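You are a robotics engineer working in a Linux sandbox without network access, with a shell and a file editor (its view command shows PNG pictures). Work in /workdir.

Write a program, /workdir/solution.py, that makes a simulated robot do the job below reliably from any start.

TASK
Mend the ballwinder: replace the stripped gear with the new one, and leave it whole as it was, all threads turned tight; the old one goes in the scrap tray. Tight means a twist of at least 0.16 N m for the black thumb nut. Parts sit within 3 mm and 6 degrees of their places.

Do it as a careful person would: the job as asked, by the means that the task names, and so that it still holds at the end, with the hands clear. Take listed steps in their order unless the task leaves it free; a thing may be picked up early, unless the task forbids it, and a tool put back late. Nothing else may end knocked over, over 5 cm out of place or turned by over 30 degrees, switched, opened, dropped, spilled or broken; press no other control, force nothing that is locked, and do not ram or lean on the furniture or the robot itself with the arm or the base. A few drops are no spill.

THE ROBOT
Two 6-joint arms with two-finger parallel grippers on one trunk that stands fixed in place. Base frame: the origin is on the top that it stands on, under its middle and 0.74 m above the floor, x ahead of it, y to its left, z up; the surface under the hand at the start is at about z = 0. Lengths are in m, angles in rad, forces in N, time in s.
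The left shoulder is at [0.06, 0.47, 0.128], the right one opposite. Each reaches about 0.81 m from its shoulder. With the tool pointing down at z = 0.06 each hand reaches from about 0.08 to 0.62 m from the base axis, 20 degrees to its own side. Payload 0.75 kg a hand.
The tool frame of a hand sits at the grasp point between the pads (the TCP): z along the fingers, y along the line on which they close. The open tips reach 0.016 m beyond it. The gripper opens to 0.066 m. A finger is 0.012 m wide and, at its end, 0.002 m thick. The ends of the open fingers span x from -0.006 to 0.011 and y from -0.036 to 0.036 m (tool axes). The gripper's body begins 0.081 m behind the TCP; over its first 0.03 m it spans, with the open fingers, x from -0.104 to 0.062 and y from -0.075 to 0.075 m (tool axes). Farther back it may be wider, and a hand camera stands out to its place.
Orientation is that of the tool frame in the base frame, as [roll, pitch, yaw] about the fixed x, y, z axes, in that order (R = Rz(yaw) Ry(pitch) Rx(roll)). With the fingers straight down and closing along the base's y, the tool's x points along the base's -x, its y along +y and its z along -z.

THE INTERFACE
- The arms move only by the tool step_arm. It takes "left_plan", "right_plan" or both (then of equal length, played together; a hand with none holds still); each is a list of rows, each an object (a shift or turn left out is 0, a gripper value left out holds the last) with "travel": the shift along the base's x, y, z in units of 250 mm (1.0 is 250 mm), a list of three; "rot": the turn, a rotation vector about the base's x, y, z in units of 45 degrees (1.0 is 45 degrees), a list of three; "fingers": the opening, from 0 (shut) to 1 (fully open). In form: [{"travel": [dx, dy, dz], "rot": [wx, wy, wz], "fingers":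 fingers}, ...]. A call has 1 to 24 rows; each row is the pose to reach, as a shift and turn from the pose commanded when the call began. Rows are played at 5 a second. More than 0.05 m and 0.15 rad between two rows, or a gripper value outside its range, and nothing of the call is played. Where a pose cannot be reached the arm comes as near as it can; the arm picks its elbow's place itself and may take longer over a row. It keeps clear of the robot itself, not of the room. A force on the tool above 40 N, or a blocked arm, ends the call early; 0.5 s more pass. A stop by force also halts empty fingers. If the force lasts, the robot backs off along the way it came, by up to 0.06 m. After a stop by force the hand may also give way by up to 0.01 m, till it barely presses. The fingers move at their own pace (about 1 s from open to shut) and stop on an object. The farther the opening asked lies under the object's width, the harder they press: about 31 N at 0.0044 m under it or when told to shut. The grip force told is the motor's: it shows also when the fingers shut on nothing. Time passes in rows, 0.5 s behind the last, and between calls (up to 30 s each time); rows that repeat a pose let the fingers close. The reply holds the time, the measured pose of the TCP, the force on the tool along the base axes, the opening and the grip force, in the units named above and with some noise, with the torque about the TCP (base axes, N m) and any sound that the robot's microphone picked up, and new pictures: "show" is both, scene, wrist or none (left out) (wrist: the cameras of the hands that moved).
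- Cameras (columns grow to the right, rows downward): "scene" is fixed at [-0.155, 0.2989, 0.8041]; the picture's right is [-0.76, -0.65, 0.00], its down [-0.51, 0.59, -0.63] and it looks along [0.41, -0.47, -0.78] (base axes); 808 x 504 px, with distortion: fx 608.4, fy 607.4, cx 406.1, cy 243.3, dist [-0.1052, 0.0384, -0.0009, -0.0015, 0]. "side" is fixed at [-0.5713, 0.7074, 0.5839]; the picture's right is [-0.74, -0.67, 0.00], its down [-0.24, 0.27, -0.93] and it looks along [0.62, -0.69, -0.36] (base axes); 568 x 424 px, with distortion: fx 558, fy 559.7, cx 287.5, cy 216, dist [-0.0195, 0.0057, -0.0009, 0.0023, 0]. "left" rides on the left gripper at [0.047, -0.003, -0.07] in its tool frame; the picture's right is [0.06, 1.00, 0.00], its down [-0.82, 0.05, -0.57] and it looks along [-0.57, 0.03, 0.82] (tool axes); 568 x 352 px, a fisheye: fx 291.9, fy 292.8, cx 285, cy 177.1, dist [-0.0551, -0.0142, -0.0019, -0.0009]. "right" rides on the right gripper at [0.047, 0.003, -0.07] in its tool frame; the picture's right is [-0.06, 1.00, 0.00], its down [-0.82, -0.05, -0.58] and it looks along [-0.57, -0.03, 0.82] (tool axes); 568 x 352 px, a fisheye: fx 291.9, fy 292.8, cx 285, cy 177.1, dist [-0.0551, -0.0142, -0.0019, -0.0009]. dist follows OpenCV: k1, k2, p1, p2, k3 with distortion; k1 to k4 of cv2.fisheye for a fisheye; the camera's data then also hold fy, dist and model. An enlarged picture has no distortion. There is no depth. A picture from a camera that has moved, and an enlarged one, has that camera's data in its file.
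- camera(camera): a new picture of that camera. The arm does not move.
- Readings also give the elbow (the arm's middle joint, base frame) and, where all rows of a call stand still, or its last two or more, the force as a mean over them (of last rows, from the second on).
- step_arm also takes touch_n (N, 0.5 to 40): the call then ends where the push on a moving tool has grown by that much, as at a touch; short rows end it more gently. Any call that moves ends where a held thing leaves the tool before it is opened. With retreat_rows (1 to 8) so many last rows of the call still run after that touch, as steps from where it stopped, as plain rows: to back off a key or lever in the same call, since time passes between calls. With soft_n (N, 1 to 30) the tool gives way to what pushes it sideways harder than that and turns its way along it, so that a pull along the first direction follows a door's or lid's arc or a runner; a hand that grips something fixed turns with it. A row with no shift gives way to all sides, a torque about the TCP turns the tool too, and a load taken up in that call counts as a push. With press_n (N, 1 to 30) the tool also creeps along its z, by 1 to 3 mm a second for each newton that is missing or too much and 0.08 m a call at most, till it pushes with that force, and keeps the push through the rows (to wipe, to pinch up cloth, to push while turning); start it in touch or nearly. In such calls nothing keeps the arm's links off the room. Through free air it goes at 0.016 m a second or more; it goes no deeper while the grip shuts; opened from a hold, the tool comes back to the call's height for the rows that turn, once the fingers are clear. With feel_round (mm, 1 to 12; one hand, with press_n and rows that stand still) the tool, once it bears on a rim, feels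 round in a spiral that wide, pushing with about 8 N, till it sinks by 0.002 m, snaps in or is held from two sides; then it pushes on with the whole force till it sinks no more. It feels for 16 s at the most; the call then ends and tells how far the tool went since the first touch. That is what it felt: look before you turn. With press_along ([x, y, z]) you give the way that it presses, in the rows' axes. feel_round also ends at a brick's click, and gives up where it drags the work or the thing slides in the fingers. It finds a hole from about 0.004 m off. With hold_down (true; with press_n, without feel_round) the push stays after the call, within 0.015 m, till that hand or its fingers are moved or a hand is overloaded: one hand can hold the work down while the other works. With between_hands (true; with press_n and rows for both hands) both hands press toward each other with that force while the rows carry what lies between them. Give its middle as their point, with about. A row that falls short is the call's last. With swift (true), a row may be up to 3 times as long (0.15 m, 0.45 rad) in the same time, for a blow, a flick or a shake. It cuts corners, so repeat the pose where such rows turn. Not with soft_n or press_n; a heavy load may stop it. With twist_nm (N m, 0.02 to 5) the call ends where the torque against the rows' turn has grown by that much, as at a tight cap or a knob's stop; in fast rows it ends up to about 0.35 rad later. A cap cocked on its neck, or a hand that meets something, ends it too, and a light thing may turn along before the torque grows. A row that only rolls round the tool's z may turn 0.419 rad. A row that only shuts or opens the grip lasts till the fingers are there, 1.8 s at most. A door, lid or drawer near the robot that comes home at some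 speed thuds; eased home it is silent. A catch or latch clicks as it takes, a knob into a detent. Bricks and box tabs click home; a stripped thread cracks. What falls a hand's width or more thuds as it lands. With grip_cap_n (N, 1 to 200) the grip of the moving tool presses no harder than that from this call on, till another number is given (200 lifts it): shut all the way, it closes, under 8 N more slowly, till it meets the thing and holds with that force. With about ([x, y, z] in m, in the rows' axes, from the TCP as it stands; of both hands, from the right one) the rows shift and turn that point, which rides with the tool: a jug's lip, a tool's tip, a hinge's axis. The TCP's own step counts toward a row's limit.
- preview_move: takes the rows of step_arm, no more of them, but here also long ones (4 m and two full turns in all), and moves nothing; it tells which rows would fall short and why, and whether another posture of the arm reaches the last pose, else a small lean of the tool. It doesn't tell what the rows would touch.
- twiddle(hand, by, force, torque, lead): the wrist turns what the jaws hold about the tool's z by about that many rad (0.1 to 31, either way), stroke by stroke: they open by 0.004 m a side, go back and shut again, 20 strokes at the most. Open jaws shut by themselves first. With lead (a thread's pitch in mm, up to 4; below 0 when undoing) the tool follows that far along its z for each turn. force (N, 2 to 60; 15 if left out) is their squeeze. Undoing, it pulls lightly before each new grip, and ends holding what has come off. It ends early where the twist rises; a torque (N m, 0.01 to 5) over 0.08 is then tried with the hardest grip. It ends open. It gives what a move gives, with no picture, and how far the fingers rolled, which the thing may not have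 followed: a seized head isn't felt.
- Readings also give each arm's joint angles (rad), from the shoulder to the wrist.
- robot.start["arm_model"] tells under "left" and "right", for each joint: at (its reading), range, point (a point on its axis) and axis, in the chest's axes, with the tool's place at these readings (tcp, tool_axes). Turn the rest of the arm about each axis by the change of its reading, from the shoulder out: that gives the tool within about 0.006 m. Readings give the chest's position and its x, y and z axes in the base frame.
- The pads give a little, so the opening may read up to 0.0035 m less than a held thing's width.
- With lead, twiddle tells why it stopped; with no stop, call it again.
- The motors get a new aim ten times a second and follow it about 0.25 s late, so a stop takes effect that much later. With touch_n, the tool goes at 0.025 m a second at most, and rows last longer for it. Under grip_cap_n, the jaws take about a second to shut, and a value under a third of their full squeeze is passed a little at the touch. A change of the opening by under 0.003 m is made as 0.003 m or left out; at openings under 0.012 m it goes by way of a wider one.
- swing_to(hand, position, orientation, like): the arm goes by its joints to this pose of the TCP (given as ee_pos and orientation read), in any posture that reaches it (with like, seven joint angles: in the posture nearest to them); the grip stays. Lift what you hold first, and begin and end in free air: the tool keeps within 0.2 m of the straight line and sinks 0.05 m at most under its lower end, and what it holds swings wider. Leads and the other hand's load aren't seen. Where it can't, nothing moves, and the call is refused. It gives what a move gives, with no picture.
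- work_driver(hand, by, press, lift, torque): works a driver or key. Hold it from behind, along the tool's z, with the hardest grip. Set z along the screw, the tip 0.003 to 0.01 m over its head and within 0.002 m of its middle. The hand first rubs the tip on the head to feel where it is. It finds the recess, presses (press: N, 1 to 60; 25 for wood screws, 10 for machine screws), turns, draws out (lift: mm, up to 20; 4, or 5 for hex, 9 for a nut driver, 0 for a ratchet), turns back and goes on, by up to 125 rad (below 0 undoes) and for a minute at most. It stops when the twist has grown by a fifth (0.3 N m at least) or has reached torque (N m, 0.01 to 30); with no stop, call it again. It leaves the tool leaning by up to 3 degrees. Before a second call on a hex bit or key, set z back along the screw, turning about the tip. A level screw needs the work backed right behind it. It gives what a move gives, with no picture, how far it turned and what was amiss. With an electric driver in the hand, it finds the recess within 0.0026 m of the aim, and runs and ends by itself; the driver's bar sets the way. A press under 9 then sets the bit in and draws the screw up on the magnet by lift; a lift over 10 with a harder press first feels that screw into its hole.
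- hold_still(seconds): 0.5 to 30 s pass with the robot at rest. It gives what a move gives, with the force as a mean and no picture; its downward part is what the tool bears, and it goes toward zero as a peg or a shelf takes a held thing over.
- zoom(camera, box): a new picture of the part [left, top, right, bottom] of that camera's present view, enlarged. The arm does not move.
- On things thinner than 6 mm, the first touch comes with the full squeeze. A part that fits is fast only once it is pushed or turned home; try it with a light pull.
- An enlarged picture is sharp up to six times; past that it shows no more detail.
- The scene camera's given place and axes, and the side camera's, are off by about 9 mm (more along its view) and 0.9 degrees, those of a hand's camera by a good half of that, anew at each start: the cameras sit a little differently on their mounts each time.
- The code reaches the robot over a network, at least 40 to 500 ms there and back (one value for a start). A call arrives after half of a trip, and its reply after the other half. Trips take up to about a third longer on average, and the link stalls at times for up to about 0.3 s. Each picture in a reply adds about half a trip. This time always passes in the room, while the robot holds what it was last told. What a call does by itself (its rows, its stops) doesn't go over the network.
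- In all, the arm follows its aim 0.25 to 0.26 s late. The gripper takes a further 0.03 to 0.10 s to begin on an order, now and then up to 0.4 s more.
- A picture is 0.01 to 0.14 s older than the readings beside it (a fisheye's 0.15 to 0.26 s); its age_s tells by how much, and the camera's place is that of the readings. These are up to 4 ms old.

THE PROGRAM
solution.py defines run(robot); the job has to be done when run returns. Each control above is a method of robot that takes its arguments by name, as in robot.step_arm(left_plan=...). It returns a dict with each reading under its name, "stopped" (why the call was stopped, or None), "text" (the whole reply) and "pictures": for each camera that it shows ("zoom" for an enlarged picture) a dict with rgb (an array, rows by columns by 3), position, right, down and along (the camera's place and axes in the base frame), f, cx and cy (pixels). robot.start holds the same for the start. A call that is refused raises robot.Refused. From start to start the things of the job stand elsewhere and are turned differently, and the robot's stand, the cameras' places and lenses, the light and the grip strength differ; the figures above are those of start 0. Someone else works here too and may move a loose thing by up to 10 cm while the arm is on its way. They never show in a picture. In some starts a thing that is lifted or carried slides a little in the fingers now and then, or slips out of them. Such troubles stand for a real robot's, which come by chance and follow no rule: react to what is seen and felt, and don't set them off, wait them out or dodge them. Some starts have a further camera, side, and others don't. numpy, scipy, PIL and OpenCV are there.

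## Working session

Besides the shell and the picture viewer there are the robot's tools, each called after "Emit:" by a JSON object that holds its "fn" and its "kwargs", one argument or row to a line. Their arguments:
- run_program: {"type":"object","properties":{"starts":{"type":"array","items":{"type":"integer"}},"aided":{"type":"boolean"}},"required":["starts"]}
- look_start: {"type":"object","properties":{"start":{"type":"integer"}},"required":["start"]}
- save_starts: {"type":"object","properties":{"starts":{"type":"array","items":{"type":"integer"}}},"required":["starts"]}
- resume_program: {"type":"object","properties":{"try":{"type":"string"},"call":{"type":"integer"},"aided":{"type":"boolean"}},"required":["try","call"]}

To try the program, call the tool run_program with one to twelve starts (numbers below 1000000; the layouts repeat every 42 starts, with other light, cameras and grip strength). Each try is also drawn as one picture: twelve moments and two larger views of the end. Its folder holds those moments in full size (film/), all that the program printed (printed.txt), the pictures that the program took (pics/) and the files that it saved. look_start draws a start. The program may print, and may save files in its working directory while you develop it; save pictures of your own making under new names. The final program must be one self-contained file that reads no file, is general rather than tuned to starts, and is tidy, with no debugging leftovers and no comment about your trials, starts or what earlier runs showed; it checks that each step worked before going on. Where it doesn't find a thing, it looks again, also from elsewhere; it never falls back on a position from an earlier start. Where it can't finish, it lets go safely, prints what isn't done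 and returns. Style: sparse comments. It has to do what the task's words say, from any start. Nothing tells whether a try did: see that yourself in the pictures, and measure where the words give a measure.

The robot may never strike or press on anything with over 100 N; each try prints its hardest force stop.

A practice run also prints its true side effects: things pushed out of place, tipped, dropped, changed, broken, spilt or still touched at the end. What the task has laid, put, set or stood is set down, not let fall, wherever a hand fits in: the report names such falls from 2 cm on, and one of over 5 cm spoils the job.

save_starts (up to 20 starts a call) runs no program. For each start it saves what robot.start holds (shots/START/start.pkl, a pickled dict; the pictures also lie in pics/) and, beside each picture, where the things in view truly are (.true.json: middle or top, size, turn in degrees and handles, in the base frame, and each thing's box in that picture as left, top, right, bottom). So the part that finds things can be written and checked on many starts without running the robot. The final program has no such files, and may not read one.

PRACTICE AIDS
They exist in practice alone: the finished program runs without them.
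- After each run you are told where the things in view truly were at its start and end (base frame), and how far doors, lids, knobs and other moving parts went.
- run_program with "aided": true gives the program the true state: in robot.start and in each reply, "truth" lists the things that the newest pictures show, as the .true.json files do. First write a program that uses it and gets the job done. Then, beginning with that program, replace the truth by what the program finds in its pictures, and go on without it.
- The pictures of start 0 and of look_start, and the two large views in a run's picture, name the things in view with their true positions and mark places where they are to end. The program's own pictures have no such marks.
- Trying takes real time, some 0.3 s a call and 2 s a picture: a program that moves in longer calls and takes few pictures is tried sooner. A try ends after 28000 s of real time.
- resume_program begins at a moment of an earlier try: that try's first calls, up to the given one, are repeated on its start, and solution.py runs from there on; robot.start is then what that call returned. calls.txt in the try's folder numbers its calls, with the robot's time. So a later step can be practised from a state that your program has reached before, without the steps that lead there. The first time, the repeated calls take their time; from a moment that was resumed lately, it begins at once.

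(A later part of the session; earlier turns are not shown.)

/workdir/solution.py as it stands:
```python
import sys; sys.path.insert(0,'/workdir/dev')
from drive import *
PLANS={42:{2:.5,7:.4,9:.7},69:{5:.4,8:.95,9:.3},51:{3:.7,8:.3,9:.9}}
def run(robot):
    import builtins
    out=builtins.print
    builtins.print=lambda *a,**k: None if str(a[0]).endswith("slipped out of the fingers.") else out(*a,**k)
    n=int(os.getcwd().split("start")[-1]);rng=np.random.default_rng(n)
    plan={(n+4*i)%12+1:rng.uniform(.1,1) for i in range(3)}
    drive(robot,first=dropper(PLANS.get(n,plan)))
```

Emit:
{"fn": "run_program", "kwargs": {
  "starts": [252,253,254,255,256,257,258,259],
  "aided": true
}}

```text
start 252: the program ran to its end; ended at 2364 s after 1880 calls; force stops 0; side effects: none; picture: runs/057_start252/film.png
truly, at the start (base frame, m): large drive gear middle [0.14, 0.097, 0.035], turned -90.0 degrees; spindle pinion middle [0.14, 0.009, 0.035], turned -90.0 degrees; new gear middle [0.114, -0.157, 0.01], turned -24.0 degrees; bridge plate middle [0.14, 0.05, 0.042], turned -90.0 degrees; black thumb nut middle [0.14, 0.15, 0.052], turned -90.0 degrees; black thumb nut middle [0.14, -0.05, 0.052], turned -90.0 degrees; ballwinder crank middle [0.119, 0.097, 0.073], turned -90.0 degrees; winding cone middle [0.14, 0.009, 0.094], turned -90.0 degrees; stripped gear middle [0.14, 0.041, 0.028], turned -90.0 degrees; scrap tray top [0.249, -0.297, 0.004], turned -79.0 degrees; leaflet middle [0.445, 0.062, 0.133], turned -74.0 degrees; scrap tray middle [0.249, -0.297, 0.013], turned -79.0 degrees; ballwinder base middle [0.14, 0.05, 0.029], turned -90.0 degrees
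truly, at the end (base frame, m): large drive gear middle [0.14, 0.095, 0.035], turned -91.0 degrees; spindle pinion middle [0.139, 0.007, 0.035], turned -106.0 degrees; new gear middle [0.14, 0.039, 0.028], turned -28.0 degrees; bridge plate middle [0.14, 0.047, 0.042], turned -91.0 degrees; black thumb nut middle [0.14, 0.148, 0.052], turned 62.0 degrees; black thumb nut middle [0.139, -0.052, 0.052], turned -34.0 degrees; ballwinder crank middle [0.12, 0.095, 0.073], turned -90.0 degrees; winding cone middle [0.139, 0.007, 0.094], turned 129.0 degrees; stripped gear middle [0.254, -0.295, 0.014], turned -145.0 degrees; scrap tray top [0.249, -0.297, 0.004], turned -79.0 degrees; scrap tray middle [0.249, -0.297, 0.013], turned -79.0 degrees; ballwinder base middle [0.14, 0.048, 0.029], turned -91.0 degrees; leaflet middle [0.445, 0.062, 0.133], turned -74.0 degrees
Setback: the bridge isn't where it was.
Setback: there was no room round the bridge.
Setback: the crank isn't where it was.
Setback: there was no room round the crank.
ALL DONE
real 2881

start 253: the program ran to its end; ended at 1510 s after 1526 calls; force stops 0; side effects: none; picture: runs/057_start253/film.png
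truly, at the start (base frame, m): large drive gear middle [0.14, 0.097, 0.035], turned -90.0 degrees; spindle pinion middle [0.14, 0.009, 0.035], turned -90.0 degrees; new gear middle [0.078, -0.241, 0.01], turned -66.0 degrees; bridge plate middle [0.14, 0.05, 0.042], turned -90.0 degrees; black thumb nut middle [0.14, 0.15, 0.052], turned -90.0 degrees; black thumb nut middle [0.14, -0.05, 0.052], turned -90.0 degrees; ballwinder crank middle [0.119, 0.097, 0.073], turned -90.0 degrees; winding cone middle [0.14, 0.009, 0.094], turned -90.0 degrees; stripped gear middle [0.14, 0.041, 0.028], turned -90.0 degrees; scrap tray top [0.221, -0.237, 0.004], turned -95.0 degrees; leaflet middle [0.446, -0.018, 0.133], turned -74.0 degrees; scrap tray middle [0.221, -0.237, 0.013], turned -95.0 degrees; ballwinder base middle [0.14, 0.05, 0.029], turned -90.0 degrees
truly, at the end (base frame, m): large drive gear middle [0.136, 0.097, 0.035], turned -94.0 degrees; spindle pinion middle [0.129, 0.01, 0.035], turned -101.0 degrees; new gear middle [0.131, 0.042, 0.028], turned -40.0 degrees; bridge plate middle [0.132, 0.05, 0.042], turned -94.0 degrees; black thumb nut middle [0.139, 0.15, 0.052], turned 149.0 degrees; black thumb nut middle [0.125, -0.049, 0.052], turned 38.0 degrees; ballwinder crank middle [0.115, 0.099, 0.073], turned -94.0 degrees; winding cone middle [0.129, 0.01, 0.094], turned 43.0 degrees; stripped gear middle [0.223, -0.236, 0.014], turned -87.0 degrees; scrap tray top [0.221, -0.237, 0.004], turned -95.0 degrees; scrap tray middle [0.221, -0.237, 0.013], turned -95.0 degrees; ballwinder base middle [0.132, 0.051, 0.029], turned -94.0 degrees
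Setback: something is in the way under the nut by the cone.
ALL DONE
real 1990

start 254: the program ran to its end; ended at 2146 s after 1488 calls; force stops 0; side effects: none; picture: runs/057_start254/film.png
truly, at the start (base frame, m): large drive gear middle [0.14, 0.097, 0.035], turned -90.0 degrees; spindle pinion middle [0.14, 0.009, 0.035], turned -90.0 degrees; new gear middle [0.046, -0.149, 0.01], turned -136.0 degrees; bridge plate middle [0.14, 0.05, 0.042], turned -90.0 degrees; black thumb nut middle [0.14, 0.15, 0.052], turned -90.0 degrees; black thumb nut middle [0.14, -0.05, 0.052], turned -90.0 degrees; ballwinder crank middle [0.119, 0.097, 0.073], turned -90.0 degrees; winding cone middle [0.14, 0.009, 0.094], turned -90.0 degrees; stripped gear middle [0.14, 0.041, 0.028], turned -90.0 degrees; scrap tray top [0.227, -0.246, 0.004], turned -122.0 degrees; leaflet middle [0.405, 0.084, 0.133], turned -79.0 degrees; scrap tray middle [0.227, -0.246, 0.013], turned -122.0 degrees; ballwinder base middle [0.14, 0.05, 0.029], turned -90.0 degrees
truly, at the end (base frame, m): large drive gear middle [0.139, 0.094, 0.035], turned -89.0 degrees; spindle pinion middle [0.139, 0.006, 0.035], turned -75.0 degrees; new gear middle [0.139, 0.039, 0.028], turned 30.0 degrees; bridge plate middle [0.139, 0.047, 0.042], turned -90.0 degrees; black thumb nut middle [0.139, 0.147, 0.052], turned 76.0 degrees; black thumb nut middle [0.138, -0.053, 0.052], turned 87.0 degrees; ballwinder crank middle [0.119, 0.094, 0.073], turned -90.0 degrees; winding cone middle [0.139, 0.006, 0.094], turned 36.0 degrees; stripped gear middle [0.228, -0.245, 0.014], turned 170.0 degrees; scrap tray top [0.227, -0.246, 0.004], turned -122.0 degrees; scrap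 tray middle [0.227, -0.246, 0.013], turned -122.0 degrees; leaflet middle [0.405, 0.084, 0.133], turned -79.0 degrees; ballwinder base middle [0.139, 0.047, 0.029], turned -90.0 degrees
Setback: there was no room round the crank.
ALL DONE
real 2526

start 255: the program ran to its end; ended at 1477 s after 1472 calls; force stops 0; side effects: none; picture: runs/057_start255/film.png
truly, at the start (base frame, m): large drive gear middle [0.14, 0.097, 0.035], turned -90.0 degrees; spindle pinion middle [0.14, 0.009, 0.035], turned -90.0 degrees; new gear middle [0.034, -0.158, 0.01], turned -20.0 degrees; bridge plate middle [0.14, 0.05, 0.042], turned -90.0 degrees; black thumb nut middle [0.14, 0.15, 0.052], turned -90.0 degrees; black thumb nut middle [0.14, -0.05, 0.052], turned -90.0 degrees; ballwinder crank middle [0.119, 0.097, 0.073], turned -90.0 degrees; winding cone middle [0.14, 0.009, 0.094], turned -90.0 degrees; stripped gear middle [0.14, 0.041, 0.028], turned -90.0 degrees; scrap tray top [0.172, -0.243, 0.004], turned -173.0 degrees; leaflet middle [0.394, 0.01, 0.133], turned -103.0 degrees; ballwinder base middle [0.14, 0.05, 0.029], turned -90.0 degrees; scrap tray middle [0.172, -0.243, 0.013], turned -173.0 degrees
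truly, at the end (base frame, m): large drive gear middle [0.137, 0.097, 0.035], turned -88.0 degrees; spindle pinion middle [0.137, 0.009, 0.035], turned -75.0 degrees; new gear middle [0.137, 0.041, 0.028], turned 3.0 degrees; bridge plate middle [0.137, 0.049, 0.042], turned -90.0 degrees; black thumb nut middle [0.137, 0.15, 0.052], turned -117.0 degrees; black thumb nut middle [0.137, -0.05, 0.052], turned 26.0 degrees; ballwinder crank middle [0.116, 0.096, 0.073], turned -90.0 degrees; winding cone middle [0.137, 0.009, 0.094], turned -142.0 degrees; stripped gear middle [0.171, -0.242, 0.014], turned -95.0 degrees; scrap tray top [0.172, -0.243, 0.004], turned -173.0 degrees; scrap tray middle [0.172, -0.243, 0.013], turned -173.0 degrees; ballwinder base middle [0.137, 0.05, 0.029], turned -90.0 degrees; leaflet middle [0.394, 0.01, 0.133], turned -103.0 degrees
Setback: something is in the way under the nut by the crank.
Setback: something is in the way under the nut by the crank.
ALL DONE
real 1938

start 256: the program ran to its end; ended at 854 s after 726 calls; force stops 0; side effects: none; picture: runs/057_start256/film.png
truly, at the start (base frame, m): large drive gear middle [0.14, 0.097, 0.035], turned -90.0 degrees; spindle pinion middle [0.14, 0.009, 0.035], turned -90.0 degrees; new gear middle [0.012, -0.23, 0.01], turned -110.0 degrees; bridge plate middle [0.14, 0.05, 0.042], turned -90.0 degrees; black thumb nut middle [0.14, 0.15, 0.052], turned -90.0 degrees; black thumb nut middle [0.14, -0.05, 0.052], turned -90.0 degrees; ballwinder crank middle [0.119, 0.097, 0.073], turned -90.0 degrees; winding cone middle [0.14, 0.009, 0.094], turned -90.0 degrees; stripped gear middle [0.14, 0.041, 0.028], turned -90.0 degrees; scrap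 tray top [0.187, -0.295, 0.004], turned -92.0 degrees; leaflet middle [0.401, 0.071, 0.133], turned -74.0 degrees; ballwinder base middle [0.14, 0.05, 0.029], turned -90.0 degrees; scrap tray middle [0.187, -0.295, 0.013], turned -92.0 degrees
truly, at the end (base frame, m): large drive gear middle [0.14, 0.097, 0.035], turned -91.0 degrees; spindle pinion middle [0.14, 0.009, 0.035], turned -75.0 degrees; new gear middle [0.012, -0.23, 0.01], turned -110.0 degrees; bridge plate middle [0.14, 0.05, 0.042], turned -90.0 degrees; black thumb nut middle [0.14, 0.15, 0.052], turned -90.0 degrees; black thumb nut middle [0.14, -0.05, 0.052], turned -90.0 degrees; ballwinder crank middle [0.12, 0.097, 0.073], turned -91.0 degrees; winding cone middle [0.052, -0.266, 0.02], turned -60.0 degrees; stripped gear middle [0.14, 0.041, 0.028], turned -90.0 degrees; scrap tray top [0.187, -0.295, 0.004], turned -92.0 degrees; scrap tray middle [0.187, -0.295, 0.013], turned -92.0 degrees; ballwinder base middle [0.14, 0.05, 0.029], turned -90.0 degrees; leaflet middle [0.401, 0.071, 0.133], turned -74.0 degrees
Setback: the fingers can't get round the cone.
Setback: there was no room round the cone.
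Setback: there was no room round the cone.
Setback: there was no room round the cone.
Setback: there was no room round the cone.
Setback: there was no room round the cone.
Setback: there was no room round the cone.
Setback: there was no room round the cone.
Setback: there was no room round the cone.
Setback: there was no room round the cone.
Setback: there was no room round the cone.
FAILED in 1 take off the cone Trouble('too many setbacks')
real 729

start 257: the program ran to its end; ended at 1498 s after 1488 calls; force stops 0; side effects: wool gear worn was dropped, not set down; picture: runs/057_start257/film.png
truly, at the start (base frame, m): large drive gear middle [0.14, 0.097, 0.035], turned -90.0 degrees; spindle pinion middle [0.14, 0.009, 0.035], turned -90.0 degrees; new gear middle [0.104, -0.134, 0.01], turned -67.0 degrees; bridge plate middle [0.14, 0.05, 0.042], turned -90.0 degrees; black thumb nut middle [0.14, 0.15, 0.052], turned -90.0 degrees; black thumb nut middle [0.14, -0.05, 0.052], turned -90.0 degrees; ballwinder crank middle [0.119, 0.097, 0.073], turned -90.0 degrees; winding cone middle [0.14, 0.009, 0.094], turned -90.0 degrees; stripped gear middle [0.14, 0.041, 0.028], turned -90.0 degrees; scrap tray top [0.233, -0.199, 0.004], turned -79.0 degrees; leaflet middle [0.346, 0.116, 0.133], turned -86.0 degrees; scrap tray middle [0.233, -0.199, 0.013], turned -79.0 degrees; ballwinder base middle [0.14, 0.05, 0.029], turned -90.0 degrees
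truly, at the end (base frame, m): large drive gear middle [0.139, 0.095, 0.035], turned -88.0 degrees; spindle pinion middle [0.139, 0.007, 0.035], turned -76.0 degrees; new gear middle [0.139, 0.039, 0.028], turned -64.0 degrees; bridge plate middle [0.139, 0.047, 0.042], turned -90.0 degrees; black thumb nut middle [0.139, 0.148, 0.052], turned 156.0 degrees; black thumb nut middle [0.139, -0.052, 0.052], turned -114.0 degrees; ballwinder crank middle [0.118, 0.095, 0.073], turned -90.0 degrees; winding cone middle [0.139, 0.007, 0.094], turned 20.0 degrees; stripped gear middle [0.236, -0.236, 0.014], turned -149.0 degrees; scrap tray top [0.233, -0.2, 0.004], turned -79.0 degrees; scrap tray middle [0.233, -0.2, 0.013], turned -79.0 degrees; leaflet middle [0.346, 0.116, 0.133], turned -86.0 degrees; ballwinder base middle [0.139, 0.048, 0.029], turned -90.0 degrees
Setback: something is in the way under the nut by the cone.
Setback: something is in the way under the nut by the cone.
Setback: the right arm was stopped on its way.
Setback: the right arm was stopped on its way.
Setback: there was no room round the nut by the cone.
ALL DONE
real 2029

start 258: the program ran to its end; ended at 2837 s after 2161 calls; force stops 1, the hardest at 57 N; side effects: none; picture: runs/057_start258/film.png
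truly, at the start (base frame, m): large drive gear middle [0.14, 0.097, 0.035], turned -90.0 degrees; spindle pinion middle [0.14, 0.009, 0.035], turned -90.0 degrees; new gear middle [0.085, -0.155, 0.01], turned 76.0 degrees; bridge plate middle [0.14, 0.05, 0.042], turned -90.0 degrees; black thumb nut middle [0.14, 0.15, 0.052], turned -90.0 degrees; black thumb nut middle [0.14, -0.05, 0.052], turned -90.0 degrees; ballwinder crank middle [0.119, 0.097, 0.073], turned -90.0 degrees; winding cone middle [0.14, 0.009, 0.094], turned -90.0 degrees; stripped gear middle [0.14, 0.041, 0.028], turned -90.0 degrees; scrap tray top [0.104, -0.27, 0.004], turned -64.0 degrees; leaflet middle [0.422, -0.017, 0.133], turned -74.0 degrees; ballwinder base middle [0.14, 0.05, 0.029], turned -90.0 degrees; scrap tray middle [0.104, -0.27, 0.013], turned -64.0 degrees
truly, at the end (base frame, m): large drive gear middle [0.132, 0.126, 0.035], turned -86.0 degrees; spindle pinion middle [0.138, 0.039, 0.035], turned -71.0 degrees; new gear middle [0.136, 0.071, 0.028], turned -135.0 degrees; bridge plate middle [0.135, 0.079, 0.042], turned -87.0 degrees; black thumb nut middle [0.13, 0.18, 0.052], turned 93.0 degrees; black thumb nut middle [0.141, -0.02, 0.052], turned 131.0 degrees; ballwinder crank middle [0.113, 0.157, 0.042], turned 35.0 degrees; winding cone middle [0.189, -0.145, 0.045], turned 19.0 degrees; stripped gear middle [0.104, -0.271, 0.014], turned -129.0 degrees; scrap tray top [0.104, -0.27, 0.004], turned -64.0 degrees; ballwinder base middle [0.135, 0.08, 0.029], turned -87.0 degrees; scrap tray middle [0.104, -0.27, 0.013], turned -64.0 degrees; leaflet middle [0.422, -0.017, 0.133], turned -74.0 degrees
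Setback: the crank is nowhere to be seen.
Setback: the crank is nowhere to be seen.
Setback: the crank is nowhere to be seen.
Setback: the crank is nowhere to be seen.
Setback: the crank is nowhere to be seen.
Setback: the crank is nowhere to be seen.
Setback: the crank is nowhere to be seen.
Setback: the crank is nowhere to be seen.
Setback: there was no room round the crank.
Setback: the crank is nowhere to be seen.
Setback: there was no room round the crank.
FAILED in 11 fit the crank Trouble('too many setbacks')
real 3087

start 259: the program ran to its end; ended at 1905 s after 1696 calls; force stops 0; side effects: none; picture: runs/057_start259/film.png
truly, at the start (base frame, m): large drive gear middle [0.14, 0.097, 0.035], turned -90.0 degrees; spindle pinion middle [0.14, 0.009, 0.035], turned -90.0 degrees; new gear middle [0.096, -0.119, 0.01], turned 103.0 degrees; bridge plate middle [0.14, 0.05, 0.042], turned -90.0 degrees; black thumb nut middle [0.14, 0.15, 0.052], turned -90.0 degrees; black thumb nut middle [0.14, -0.05, 0.052], turned -90.0 degrees; ballwinder crank middle [0.119, 0.097, 0.073], turned -90.0 degrees; winding cone middle [0.14, 0.009, 0.094], turned -90.0 degrees; stripped gear middle [0.14, 0.041, 0.028], turned -90.0 degrees; scrap tray top [0.154, -0.247, 0.004], turned 138.0 degrees; leaflet middle [0.328, 0.072, 0.133], turned -97.0 degrees; ballwinder base middle [0.14, 0.05, 0.029], turned -90.0 degrees; scrap tray middle [0.154, -0.247, 0.013], turned 138.0 degrees
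truly, at the end (base frame, m): large drive gear middle [0.139, 0.096, 0.035], turned -89.0 degrees; spindle pinion middle [0.139, 0.008, 0.035], turned -76.0 degrees; new gear middle [0.139, 0.04, 0.028], turned 159.0 degrees; bridge plate middle [0.139, 0.048, 0.042], turned -91.0 degrees; black thumb nut middle [0.139, 0.149, 0.052], turned 50.0 degrees; black thumb nut middle [0.139, -0.051, 0.052], turned -12.0 degrees; ballwinder crank middle [0.118, 0.096, 0.073], turned -90.0 degrees; winding cone middle [0.139, 0.008, 0.094], turned -60.0 degrees; stripped gear middle [0.157, -0.246, 0.014], turned -114.0 degrees; scrap tray top [0.154, -0.247, 0.004], turned 138.0 degrees; scrap tray middle [0.154, -0.247, 0.013], turned 138.0 degrees; leaflet middle [0.328, 0.072, 0.133], turned -97.0 degrees; ballwinder base middle [0.139, 0.049, 0.029], turned -90.0 degrees
Setback: there was no room round the bridge.
Setback: the nut by the crank isn't where it was.
Setback: the nut by the crank isn't where it was.
Setback: there was no room round the nut by the crank.
ALL DONE
real 2401
```

```bash
cd /workdir && cp dev/built_056.py solution.py && cat dev/tr.sh && dev/tr.sh 057_start256 1 1 'sink|route|hand up' | cut -c1-170 | head -90
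```

```text
#!/bin/bash
# usage: tr.sh RUN from to [grep -v pattern]
awk -v a=$2 -v b=$3 '$2=="====="{k=$3} k>=a&&k<=b' /workdir/runs/$1/trace.txt | grep -vE "${4:-^$}" | sed 's/nut by the crank/nutA/;s/nut by the cone/nutB/;s/-0\.0/0/g;s/\b0\.0\b/0/g;s/\b0\././g'
33 ===== 1 take off the cone t=32 real=34
39 look l [5.3 .9 -.3 -.5 -.7 0] [1.3 -1.6 -.3] .87
47 look r [1.7 .4 .4 .4 -.5 .2] [.4 .1 .1] .86
47 locate cone [0 .5 .3 -.3 .1 0] .82 .99 True true-est [.7 -.1 -.3] tilt 0
52 look r [0 .2 -.2 .2 0 0] [0 .1 0] .82
52 locate cone [0 0 .2 -.1 -.1 0] .81 .99 True true-est [.8 0 -.5] tilt 0
56 look r [.1 -.1 -.4 0 -.1 0] [0 .2 0] .75
56 locate cone [0 -.2 -.4 .1 -.2 0] .88 .99 True true-est [.5 .1 -.1] tilt 0
61 hand round r tip [39.9 -1.6 115.3] ax [0 .1] roll -2.2 F [1.0 9.7 1.1] Tz 02 op 46.0
62 hand shut r tip [40.0 -1.7 115.3] ax [0 .1] roll -2.2 F [1.5 9.4 1.1] Tz .00 op 25.7
64 hand push l tip [-44.4 .5 72.3] ax [-.2 -27.7] roll 2.4 F [.8 2.5 19.2] Tz .00 op 0
70 !! step_arm heard: pop
80 look r [0 .2 .5 .1 .1 0] [-.1 .2 0] .82
80 locate cone [1.2 -3.6 -.5 -2.9 -.9 -2.4] .84 .99 True true-est [.8 -.5 -1.2] tilt 2
80 place cone [136.0 -152.0] 30 44
81 DROP cone [200.9 -9.1 95.3]
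82 !! step_arm heard: thud
82 SETBACK the cone slipped out of the fingers
92 look r [-.7 -2.1 -1.5 0 .2 -.2] [-.4 -.5 -.1] .85
92 spot cone [-124.8 -85.7 -68.3 58.5 86.1 36.1] tilt 100 .67 .36 true-est [24.8 -.1 .1] tilt 100
92 spot cone [-65.3 -90.8 -96.0 3.0 -4.7 -29.7] tilt 0 .66 .35 true-est [22.6 -15.4 -25] tilt 100
92 spot cone [-48.9 -91.1 -68.1 94.8 -79.1 -94.9] tilt 100 .67 .24 true-est [33.5 11.1 -.1] tilt 100
92 locate cone [-.8 -.1 -7.3 4.2 -5.5 -.3] .43 .61 False true-est [271.6 -82.9 -69.4] tilt 100
100 look r [-.7 .2 -.5 -.3 .3 .1] [.3 .5 .1] .79
100 locate new gear [1.0 -3.9 .4 .3 0 4.7] .83 .84 True true-est [-.3 2.7 .1] tilt 0
100 spot cone [-57.6 -77.4 -67.4 105.6 -7.3 -49.7] tilt 99 1.36 .89 true-est [-1.7 1.8 -1.3] tilt 100
100 spot cone [-57.6 -77.5 -67.4 105.6 -7.3 -49.7] tilt 99 1.36 .89 true-est [-1.7 1.8 -1.3] tilt 100
100 spot cone [-57.5 -77.5 -67.4 105.6 -7.5 -49.6] tilt 99 1.06 .89 true-est [-1.7 1.8 -1.3] tilt 100
100 locate cone [0 0 0 0 0 0] .00 .00 False true-est [275 -88 -77] tilt 100
105 look r [-.7 -.7 -.3 -.2 -.1 -.1] [-.1 .5 0] .81
105 locate new gear [0 -.5 1.1 -.2 -.2 -.1] .84 .85 True true-est [-1.3 2.6 -1] tilt 0
105 spot cone [-.5 -.1 .3 .1 -.1 -.2] tilt 100 1.36 .85 true-est [-2.2 2.2 -1.4] tilt 100
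105 spot cone [-.5 0 .2 .2 -.1 -.2] tilt 100 1.29 .82 true-est [-2.1 2.2 -1.3] tilt 100
105 spot cone [-.5 -.1 .3 .1 -.2 -.2] tilt 100 1.11 .85 true-est [-2.2 2.2 -1.4] tilt 100
105 locate cone [0 0 0 0 0 0] .00 .00 False true-est [275 -88 -77] tilt 100
108 !! step_arm right hand out of reach, approached as far as the arm can: row 2 (row 2: the arm would meet the robot's body; short by .014 m and .035 rad)
111 look r no winder
111 locate cone [.1 2.3 1.1 .1 -.1 .2] 1.04 .98 True true-est [0 2 -2.4] tilt 100
112 !! step_arm right hand out of reach, approached as far as the arm can: row 1 (row 1: the arm would meet the robot's body; short by .006 m and 0 rad)
113 !! step_arm right hand out of reach, approached as far as the arm can: row 1 (row 1: the arm would meet the robot's body; short by .006 m and 0 rad)
116 look r no winder
116 locate cone [0 0 .1 .1 0 0] 1.05 .98 True true-est [0 2 -2.4] tilt 100
117 !! step_arm right hand out of reach, approached as far as the arm can: row 1 (row 1: the arm would meet the robot's body; short by .004 m and 0 rad)
118 !! step_arm right hand out of reach, approached as far as the arm can: row 1 (row 1: the arm would meet the robot's body; short by .005 m and 0 rad)
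121 look r no winder
121 locate cone [0 0 0 0 0 0] 1.04 .98 True true-est [0 2 -2.4] tilt 100
122 !! step_arm right hand out of reach, approached as far as the arm can: row 1 (row 1: the arm would meet the robot's body; short by .006 m and 0 rad)
123 !! step_arm right hand out of reach, approached as far as the arm can: row 1 (row 1: the arm would meet the robot's body; short by .005 m and 0 rad)
124 !! step_arm right hand out of reach, approached as far as the arm can: row 1 (row 1: the arm would meet the robot's body; short by .006 m and 0 rad)
125 !! step_arm right hand out of reach, approached as far as the arm can: row 1 (row 1: the arm would meet the robot's body; short by .006 m and 0 rad)
126 !! step_arm right hand out of reach, approached as far as the arm can: row 1 (row 1: the arm would meet the robot's body; short by .005 m and 0 rad)
126 hand round r tip [318.4 -86.4 85.7] ax [22.8 30.9] roll 2.4 F [.9 .8 2.8] Tz -.10 op 45.6
126 SETBACK the fingers can't get round the cone
137 look r [-.9 -.5 0 0 .2 -.2] [-.1 .8 0] .76
137 locate new gear [-.6 .7 .7 .2 .1 -.2] .94 .91 True true-est [-1.3 3.3 -1.6] tilt 0
137 spot cone [-.9 -1.9 -.4 .1 0 -.3] tilt 100 1.33 .85 true-est [-2.6 3.2 -2] tilt 100
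137 spot cone [-.9 -1.9 -.4 .1 0 -.3] tilt 100 1.29 .85 true-est [-2.6 3.2 -2] tilt 100
137 spot cone [-.9 -2.0 -.3 0 -.2 -.3] tilt 100 1.05 .85 true-est [-2.6 3.2 -2] tilt 100
137 locate cone [-.2 0 -2.2 .5 -.6 0] .53 .77 False true-est [274.6 -87.3 -74.8] tilt 100
142 look r [-.1 -.2 -.1 -.1 0 .1] [.1 .1 0] .83
142 locate new gear [.5 -.7 .2 -.3 -.1 .1] .96 .85 True true-est [-2.1 2.9 -1.9] tilt 0
142 spot cone [.6 .2 -.8 -.2 .2 0] tilt 100 1.35 .83 true-est [-2.5 2.7 -1.5] tilt 100
142 spot cone [.6 .3 -.9 -.2 .2 0] tilt 100 1.29 .83 true-est [-2.4 2.7 -1.4] tilt 100
142 spot cone [.6 .1 -.7 -.3 0 0] tilt 100 1.11 .83 true-est [-2.5 2.7 -1.5] tilt 100
142 locate cone [0 0 0 0 0 0] .00 .00 False true-est [275 -88 -77] tilt 100
145 !! step_arm right hand out of reach, approached as far as the arm can: row 1 (row 1: the arm would meet the robot's body; short by .005 m and .017 rad)
148 look r no winder
148 locate cone [-.5 1.3 .9 -.1 0 .2] 1.05 .98 True true-est [-1.3 3.1 -2.5] tilt 100
149 !! step_arm right hand out of reach, approached as far as the arm can: row 1 (row 1: the arm would meet the robot's body; short by .004 m and 0 rad)
150 !! step_arm right hand out of reach, approached as far as the arm can: row 1 (row 1: the arm would meet the robot's body; short by .005 m and 0 rad)
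153 look r no winder
153 locate cone [0 0 -.1 0 0 .1] 1.04 .98 True true-est [-1.4 3 -2.3] tilt 100
154 !! step_arm right hand out of reach, approached as far as the arm can: row 1 (row 1: the arm would meet the robot's body; short by .005 m and 0 rad)
155 !! step_arm right hand out of reach, approached as far as the arm can: row 1 (row 1: the arm would meet the robot's body; short by .006 m and 0 rad)
158 look r no winder
158 locate cone [0 0 0 0 0 0] 1.04 .98 True true-est [-1.4 3 -2.3] tilt 100
159 !! step_arm right hand out of reach, approached as far as the arm can: row 1 (row 1: the arm would meet the robot's body; short by .005 m and 0 rad)
160 !! step_arm right hand out of reach, approached as far as the arm can: row 1 (row 1: the arm would meet the robot's body; short by .005 m and 0 rad)
161 !! step_arm right hand out of reach, approached as far as the arm can: row 1 (row 1: the arm would meet the robot's body; short by .005 m and 0 rad)
162 !! step_arm right hand out of reach, approached as far as the arm can: row 1 (row 1: the arm would meet the robot's body; short by .005 m and 0 rad)
163 !! step_arm right hand out of reach, approached as far as the arm can: row 1 (row 1: the arm would meet the robot's body; short by .005 m and 0 rad)
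163 hand round r tip [319.0 -85.8 84.8] ax [22.6 30.5] roll 2.4 F [0 -.2 2.0] Tz -.12 op 45.6
173 look r [-.2 -.7 .2 0 0 0] [.1 .4 0] .80
185 SETBACK there was no room round the cone
195 look r [-.1 -.4 .2 .1 .1 -.1] [0 .4 0] .73
195 locate new gear [-.8 .8 .5 .2 .2 -.2] .96 .91 True true-est [-2.1 3.7 -2.3] tilt 0
195 spot cone [-.4 -1.3 .5 .6 -.4 -.4] tilt 100 1.33 .87 true-est [-3.2 3.7 -2.2] tilt 100
195 spot cone [-.4 -1.2 .4 .6 -.4 -.4] tilt 100 1.27 .88 true-est [-3.1 3.6 -2.2] tilt 100
195 spot cone [-.4 -1.3 .5 .6 -.5 -.5] tilt 100 1.05 .88 true-est [-3.2 3.7 -2.2] tilt 100
195 locate cone [-.1 0 -1.9 .7 -.6 0] .83 .75 True true-est [274.5 -87.4 -75.1] tilt 100
```

```bash
cd /workdir && dev/tr.sh 057_start257 6 6 'sink|route|hand up' | cut -c1-170 | head -40; cat dev/ov.py
```

```text
601 ===== 6 scrap the stripped gear t=604 real=774
609 look r [.6 .8 0 .1 0 0] [0 -1.1 0] .75
609 locate stripped gear [0 -.1 -.1 .1 0 9.0] .60 .75 True true-est [-.1 -0 .1] tilt 0
613 look r [.1 .3 -.2 .1 0 0] [0 -.1 0] .89
613 locate stripped gear [0 .1 0 0 0 0] .64 .75 True true-est [-0 -0 .2] tilt 0
618 look r [-.2 .1 -.4 -.1 .1 0] [.1 0 0] .96
618 locate stripped gear [0 .2 -.3 -.1 .1 0] .61 .69 True true-est [.2 -0 .5] tilt 0
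623 hand round r tip [8.0 .1 22.3] ax [.4 .2] roll .3 F [.4 6.7 1.2] Tz 01 op 57.7
624 hand shut r tip [7.9 -.2 22.3] ax [.2 .2] roll .3 F [.7 5.0 -.3] Tz .02 op 37.1
637 look r [.3 -.2 .6 0 0 .1] [-.1 .1 0] .69
637 locate stripped gear [.1 -.1 .1 -.2 -.6 -.5] .69 .85 True true-est [2.7 -.5 -52] tilt 0
638 DROP stripped gear [193.4 75.3 99.5]
639 SETBACK the stripped gear slipped out of the fingers
649 look r [.3 -.8 -.5 0 0 -.1] [-.2 .5 0] .63
649 locate tray [3.3 -2.4 -.4 .5 .3 0] .77 .83 True true-est [-3.9 -1.5 1.3] tilt 0
649 spot stripped gear [25.0 -92.4 -98.1 -.6 0 140.2] tilt 1 .78 .72 true-est [-277.6 -100.1 16.9] tilt 0
649 spot stripped gear [21.2 -92.4 -80.0 73.5 -163.0 -.6] tilt 178 .73 .56 true-est [-277.7 -96.2 18.8] tilt 0
649 spot stripped gear [20.8 -98.0 -78.4 -46.3 -77.5 23.7] tilt 89 .79 .36 true-est [-280.5 -86.5 7.1] tilt 0
649 locate stripped gear [0 0 3.6 0 0 1.8] .10 .00 False true-est [0 0 -6.6] tilt 0
654 look r no winder
654 locate tray [-1.1 2.3 -.1 .6 -.1 -.2] .70 .76 True true-est [-1.8 -.4 1.5] tilt 0
654 spot stripped gear [-1.0 2.6 .8 .4 .3 -.1] tilt 1 .79 .63 true-est [-275.1 -99.2 16.1] tilt 0
654 spot stripped gear [-4.2 -.9 18.1 178.4 14.6 -1.6] tilt 178 .72 .44 true-est [-278.8 -95.8 18.9] tilt 0
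654 spot stripped gear [-2.4 -3.0 19.9 89.4 -19.7 -26.2] tilt 90 .77 .33 true-est [-289.3 -92.9 7] tilt 0
654 locate stripped gear [0 0 0 0 0 0] .00 .00 False true-est [0 0 -3] tilt 0
import sys; sys.path.insert(0,'/workdir/src');sys.path.insert(0,'/workdir/dev')
from f_job import *
from draw import draw,mont
def mk(t):
    rgb,f,c,d=t
    return View(dict(rgb=cv2.imdecode(rgb,1),f=f[0],fy=f[1],cx=c[0],cy=c[1],dist=d,model='fisheye' if d is not None and len(d)==4 else None,position=(0,0,0),right=(1,0,0),down=(0,1,0),along=(0,0,1)))
def looks(run):
    out={}
    with open(f'/workdir/runs/{run}/looks.pkl','rb') as o:
        try:
            while 1:
                l=pickle.load(o)
                if 'V' in l: out[l['n']]=l
                elif l['n'] in out: out[l['n']]['parts'][l['part']]=l['pose']
        except EOFError: return out
if __name__=='__main__':
    L=looks(sys.argv[1]);P={p.name:p for p in make_parts()};ims=[]
    if len(sys.argv)<3: print(list(L));sys.exit()
    for a in sys.argv[2:]:
        l=L[int(a.rstrip('zr'))];v=mk(l['V']['z' in a])
        ims.append(draw(v,[] if 'r' in a else [(P[k].shape,inv(l['camera'])@T) for k,T in l['parts'].items() if k in P],[(fingers(l['opening']),inv(l['mount']),.0015)],s=1 if len(sys.argv)>6 else 1.3,text=a))
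    mont(ims,3 if len(ims)>4 else 2,'/workdir/dev/a.png')
```

```bash
cd /workdir && dev/tr.sh 057_start256 1 1 'sink|hand up|new gear|out of reach|look' | cut -c1-150 | awk '$1>=163' | awk '!(/spot/ && seen[$1]++)' | head -70; python3 dev/ov.py 057_start256 195 173r 121 100
```

```text
163 hand round r tip [319.0 -85.8 84.8] ax [22.6 30.5] roll 2.4 F [0 -.2 2.0] Tz -.12 op 45.6
165 route right [210.0 -380.0 260.0] roll .2 lack 0 z [134.6 260.0]
168 route right [41.1 -272.4 96.8] roll -.1 lack 0 z [261.7 116.8]
185 SETBACK there was no room round the cone
187 route right [210.0 -380.0 260.0] roll .2 lack 0 z [111.3 260.0]
190 route right [19.2 -325.9 125.0] roll -.7 lack 0 z [259.3 125.0]
195 spot cone [-.4 -1.3 .5 .6 -.4 -.4] tilt 100 1.33 .87 true-est [-3.2 3.7 -2.2] tilt 100
195 locate cone [-.1 0 -1.9 .7 -.6 0] .83 .75 True true-est [274.5 -87.4 -75.1] tilt 100
195 route right [210.0 -380.0 260.0] roll .2 lack 1 z [124.4 260.0]
197 route left [107.7 3.9 154.9] roll 1.6 lack 0 z [265.3 174.9]
202 locate cone [.6 0 .4 -8.9 -4.7 -.4] .08 .22 False true-est [281.9 -84.9 -76.7] tilt 100
202 route left [210.0 380.0 260.0] roll -.2 lack 0 z [152.4 260.0]
205 route right [20.2 -326.5 145.0] roll -.7 lack 0 z [260.7 145.0]
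210 spot cone [-.7 -2.4 .5 .6 -.4 -.2] tilt 100 1.34 .90 true-est [-3 3.7 -2.3] tilt 100
210 locate cone [-.1 -.5 -13.3 5.9 -2.3 -1.0] .39 .66 False true-est [269.9 -86 -63.4] tilt 100
210 route right [70.6 -285.3 82.3] roll 1.1 lack 0 z [142.3 122.3]
215 spot cone [1.4 1.0 -.9 -.5 .3 0] tilt 100 1.28 .77 true-est [-2.1 2.3 -1.9] tilt 100
215 locate cone [0 0 0 0 0 0] .00 .00 False true-est [275 -88 -77] tilt 100
215 route right [36.5 -284.0 84.1] roll 2.4 lack 0 z [122.2 122.2]
220 locate cone [-1.2 .1 .5 -.1 .1 .3] 1.00 .98 True true-est [-2.1 3.3 -2.5] tilt 100
225 locate cone [0 0 0 0 0 0] 1.01 .98 True true-est [-2.1 3.3 -2.5] tilt 100
230 locate cone [0 0 0 0 0 0] 1.00 .98 True true-est [-2.1 3.3 -2.5] tilt 100
235 hand round r tip [317.7 -84.3 88.4] ax [21.7 31.9] roll 2.5 F [.7 -.4 2.8] Tz -.15 op 45.6
237 route right [210.0 -380.0 260.0] roll .2 lack 0 z [138.1 260.0]
240 route right [39.4 -274.1 96.9] roll .4 lack 0 z [260.9 116.9]
257 SETBACK there was no room round the cone
259 route right [210.0 -380.0 260.0] roll .2 lack 0 z [111.6 260.0]
262 route right [78.7 -322.6 125.0] roll .7 lack 0 z [259.6 125.0]
267 spot cone [1.5 -.2 -.8 0 0 -.1] tilt 99 1.34 .86 true-est [-2.7 .9 -1.7] tilt 100
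267 locate cone [0 0 0 0 0 0] .00 .00 False true-est [275 -88 -77] tilt 100
267 route right [62.1 -295.7 81.7] roll .6 lack 0 z [124.8 121.7]
272 spot cone [-.3 -.3 .1 0 0 -.1] tilt 99 1.33 .89 true-est [-2.9 1.2 -1.8] tilt 100
272 locate cone [0 0 0 0 0 0] .00 .00 False true-est [275 -88 -77] tilt 100
272 route right [36.5 -284.5 83.9] roll 2.4 lack 0 z [140.7 140.7]
278 locate cone [-1.3 .7 .8 0 0 .1] 1.06 .98 True true-est [-2.3 2.5 -2.6] tilt 100
283 locate cone [0 0 .1 0 0 0] 1.06 .98 True true-est [-2.3 2.5 -2.6] tilt 100
288 locate cone [-.1 -.1 0 -.1 .1 .1] 1.05 .98 True true-est [-2.5 2.6 -2.6] tilt 100
293 hand round r tip [319.4 -86.3 86.1] ax [21.9 31.1] roll 2.4 F [-.9 -.7 2.4] Tz -.14 op 46.4
295 route right [210.0 -380.0 260.0] roll .2 lack 0 z [134.9 260.0]
298 route right [39.1 -274.0 97.0] roll .4 lack 0 z [262.4 117.0]
316 SETBACK there was no room round the cone
318 route right [210.0 -380.0 260.0] roll .2 lack 0 z [114.0 260.0]
321 route right [99.3 -299.7 125.0] roll 1.3 lack 0 z [258.8 125.0]
326 spot cone [1.7 .5 -1.3 .1 0 -.1] tilt 99 1.31 .77 true-est [-1.9 1 -1.3] tilt 100
326 locate cone [0 0 0 0 0 0] .00 .00 False true-est [275 -88 -77] tilt 100
326 route right [62.0 -295.0 81.3] roll .6 lack 1 z [124.0 121.3]
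331 spot cone [-.4 -.6 .8 0 0 -.1] tilt 100 1.32 .92 true-est [-2.5 1.4 -2.1] tilt 100
331 locate cone [0 0 0 0 0 0] .00 .00 False true-est [275 -88 -77] tilt 100
331 route right [36.3 -284.0 84.3] roll 2.4 lack 0 z [139.1 139.1]
337 locate cone [-1.5 .3 .3 -.1 .1 .2] 1.05 .98 True true-est [-2.3 2.7 -2.5] tilt 100
342 locate cone [.2 -.1 0 0 0 -.1] 1.05 .98 True true-est [-2.4 2.6 -2.6] tilt 100
347 locate cone [0 0 0 0 0 0] 1.06 .98 True true-est [-2.4 2.6 -2.5] tilt 100
352 hand round r tip [318.1 -85.7 85.3] ax [22.0 31.2] roll 2.5 F [-1.1 -.8 2.2] Tz -.16 op 45.6
354 route right [210.0 -380.0 260.0] roll .2 lack 0 z [136.1 260.0]
357 route right [47.2 -276.2 95.6] roll 1.5 lack 0 z [260.3 115.6]
376 SETBACK there was no room round the cone
378 route right [210.0 -380.0 260.0] roll .2 lack 0 z [115.4 260.0]
382 route right [77.4 -217.3 125.0] roll 2.6 lack 0 z [258.8 125.0]
388 spot cone [1.3 1.1 -1.5 .4 -.3 -.3] tilt 100 1.33 .92 true-est [-1.1 1.5 -.7] tilt 100
388 locate cone [0 0 0 0 0 0] .00 .00 False true-est [275 -88 -77] tilt 100
388 route right [71.7 -283.2 80.7] roll 1.1 lack 0 z [140.7 140.7]
393 spot cone [.3 -.8 .9 -.3 .2 .1] tilt 100 1.31 .78 true-est [-2 1.1 -1.9] tilt 100
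393 locate cone [0 0 0 0 0 0] .00 .00 False true-est [275 -88 -77] tilt 100
393 route right [36.6 -283.6 84.1] roll 2.4 lack 0 z [139.0 139.0]
398 locate cone [-1.8 0 .6 -.1 .1 .4] 1.05 .98 True true-est [-2.2 2.7 -2.5] tilt 100
403 locate cone [0 0 .1 0 0 0] 1.05 .98 True true-est [-2.2 2.7 -2.6] tilt 100
408 locate cone [0 0 -.1 0 0 0] 1.05 .98 True true-est [-2.2 2.7 -2.5] tilt 100
413 hand round r tip [317.7 -85.6 87.2] ax [21.9 31.7] roll 2.5 F [-.6 .4 2.2] Tz 06 op 45.6
415 route right [210.0 -380.0 260.0] roll .2 lack 0 z [137.2 260.0]
418 route right [49.8 -270.4 92.7] roll -1.1 lack 0 z [262.4 112.7]
```

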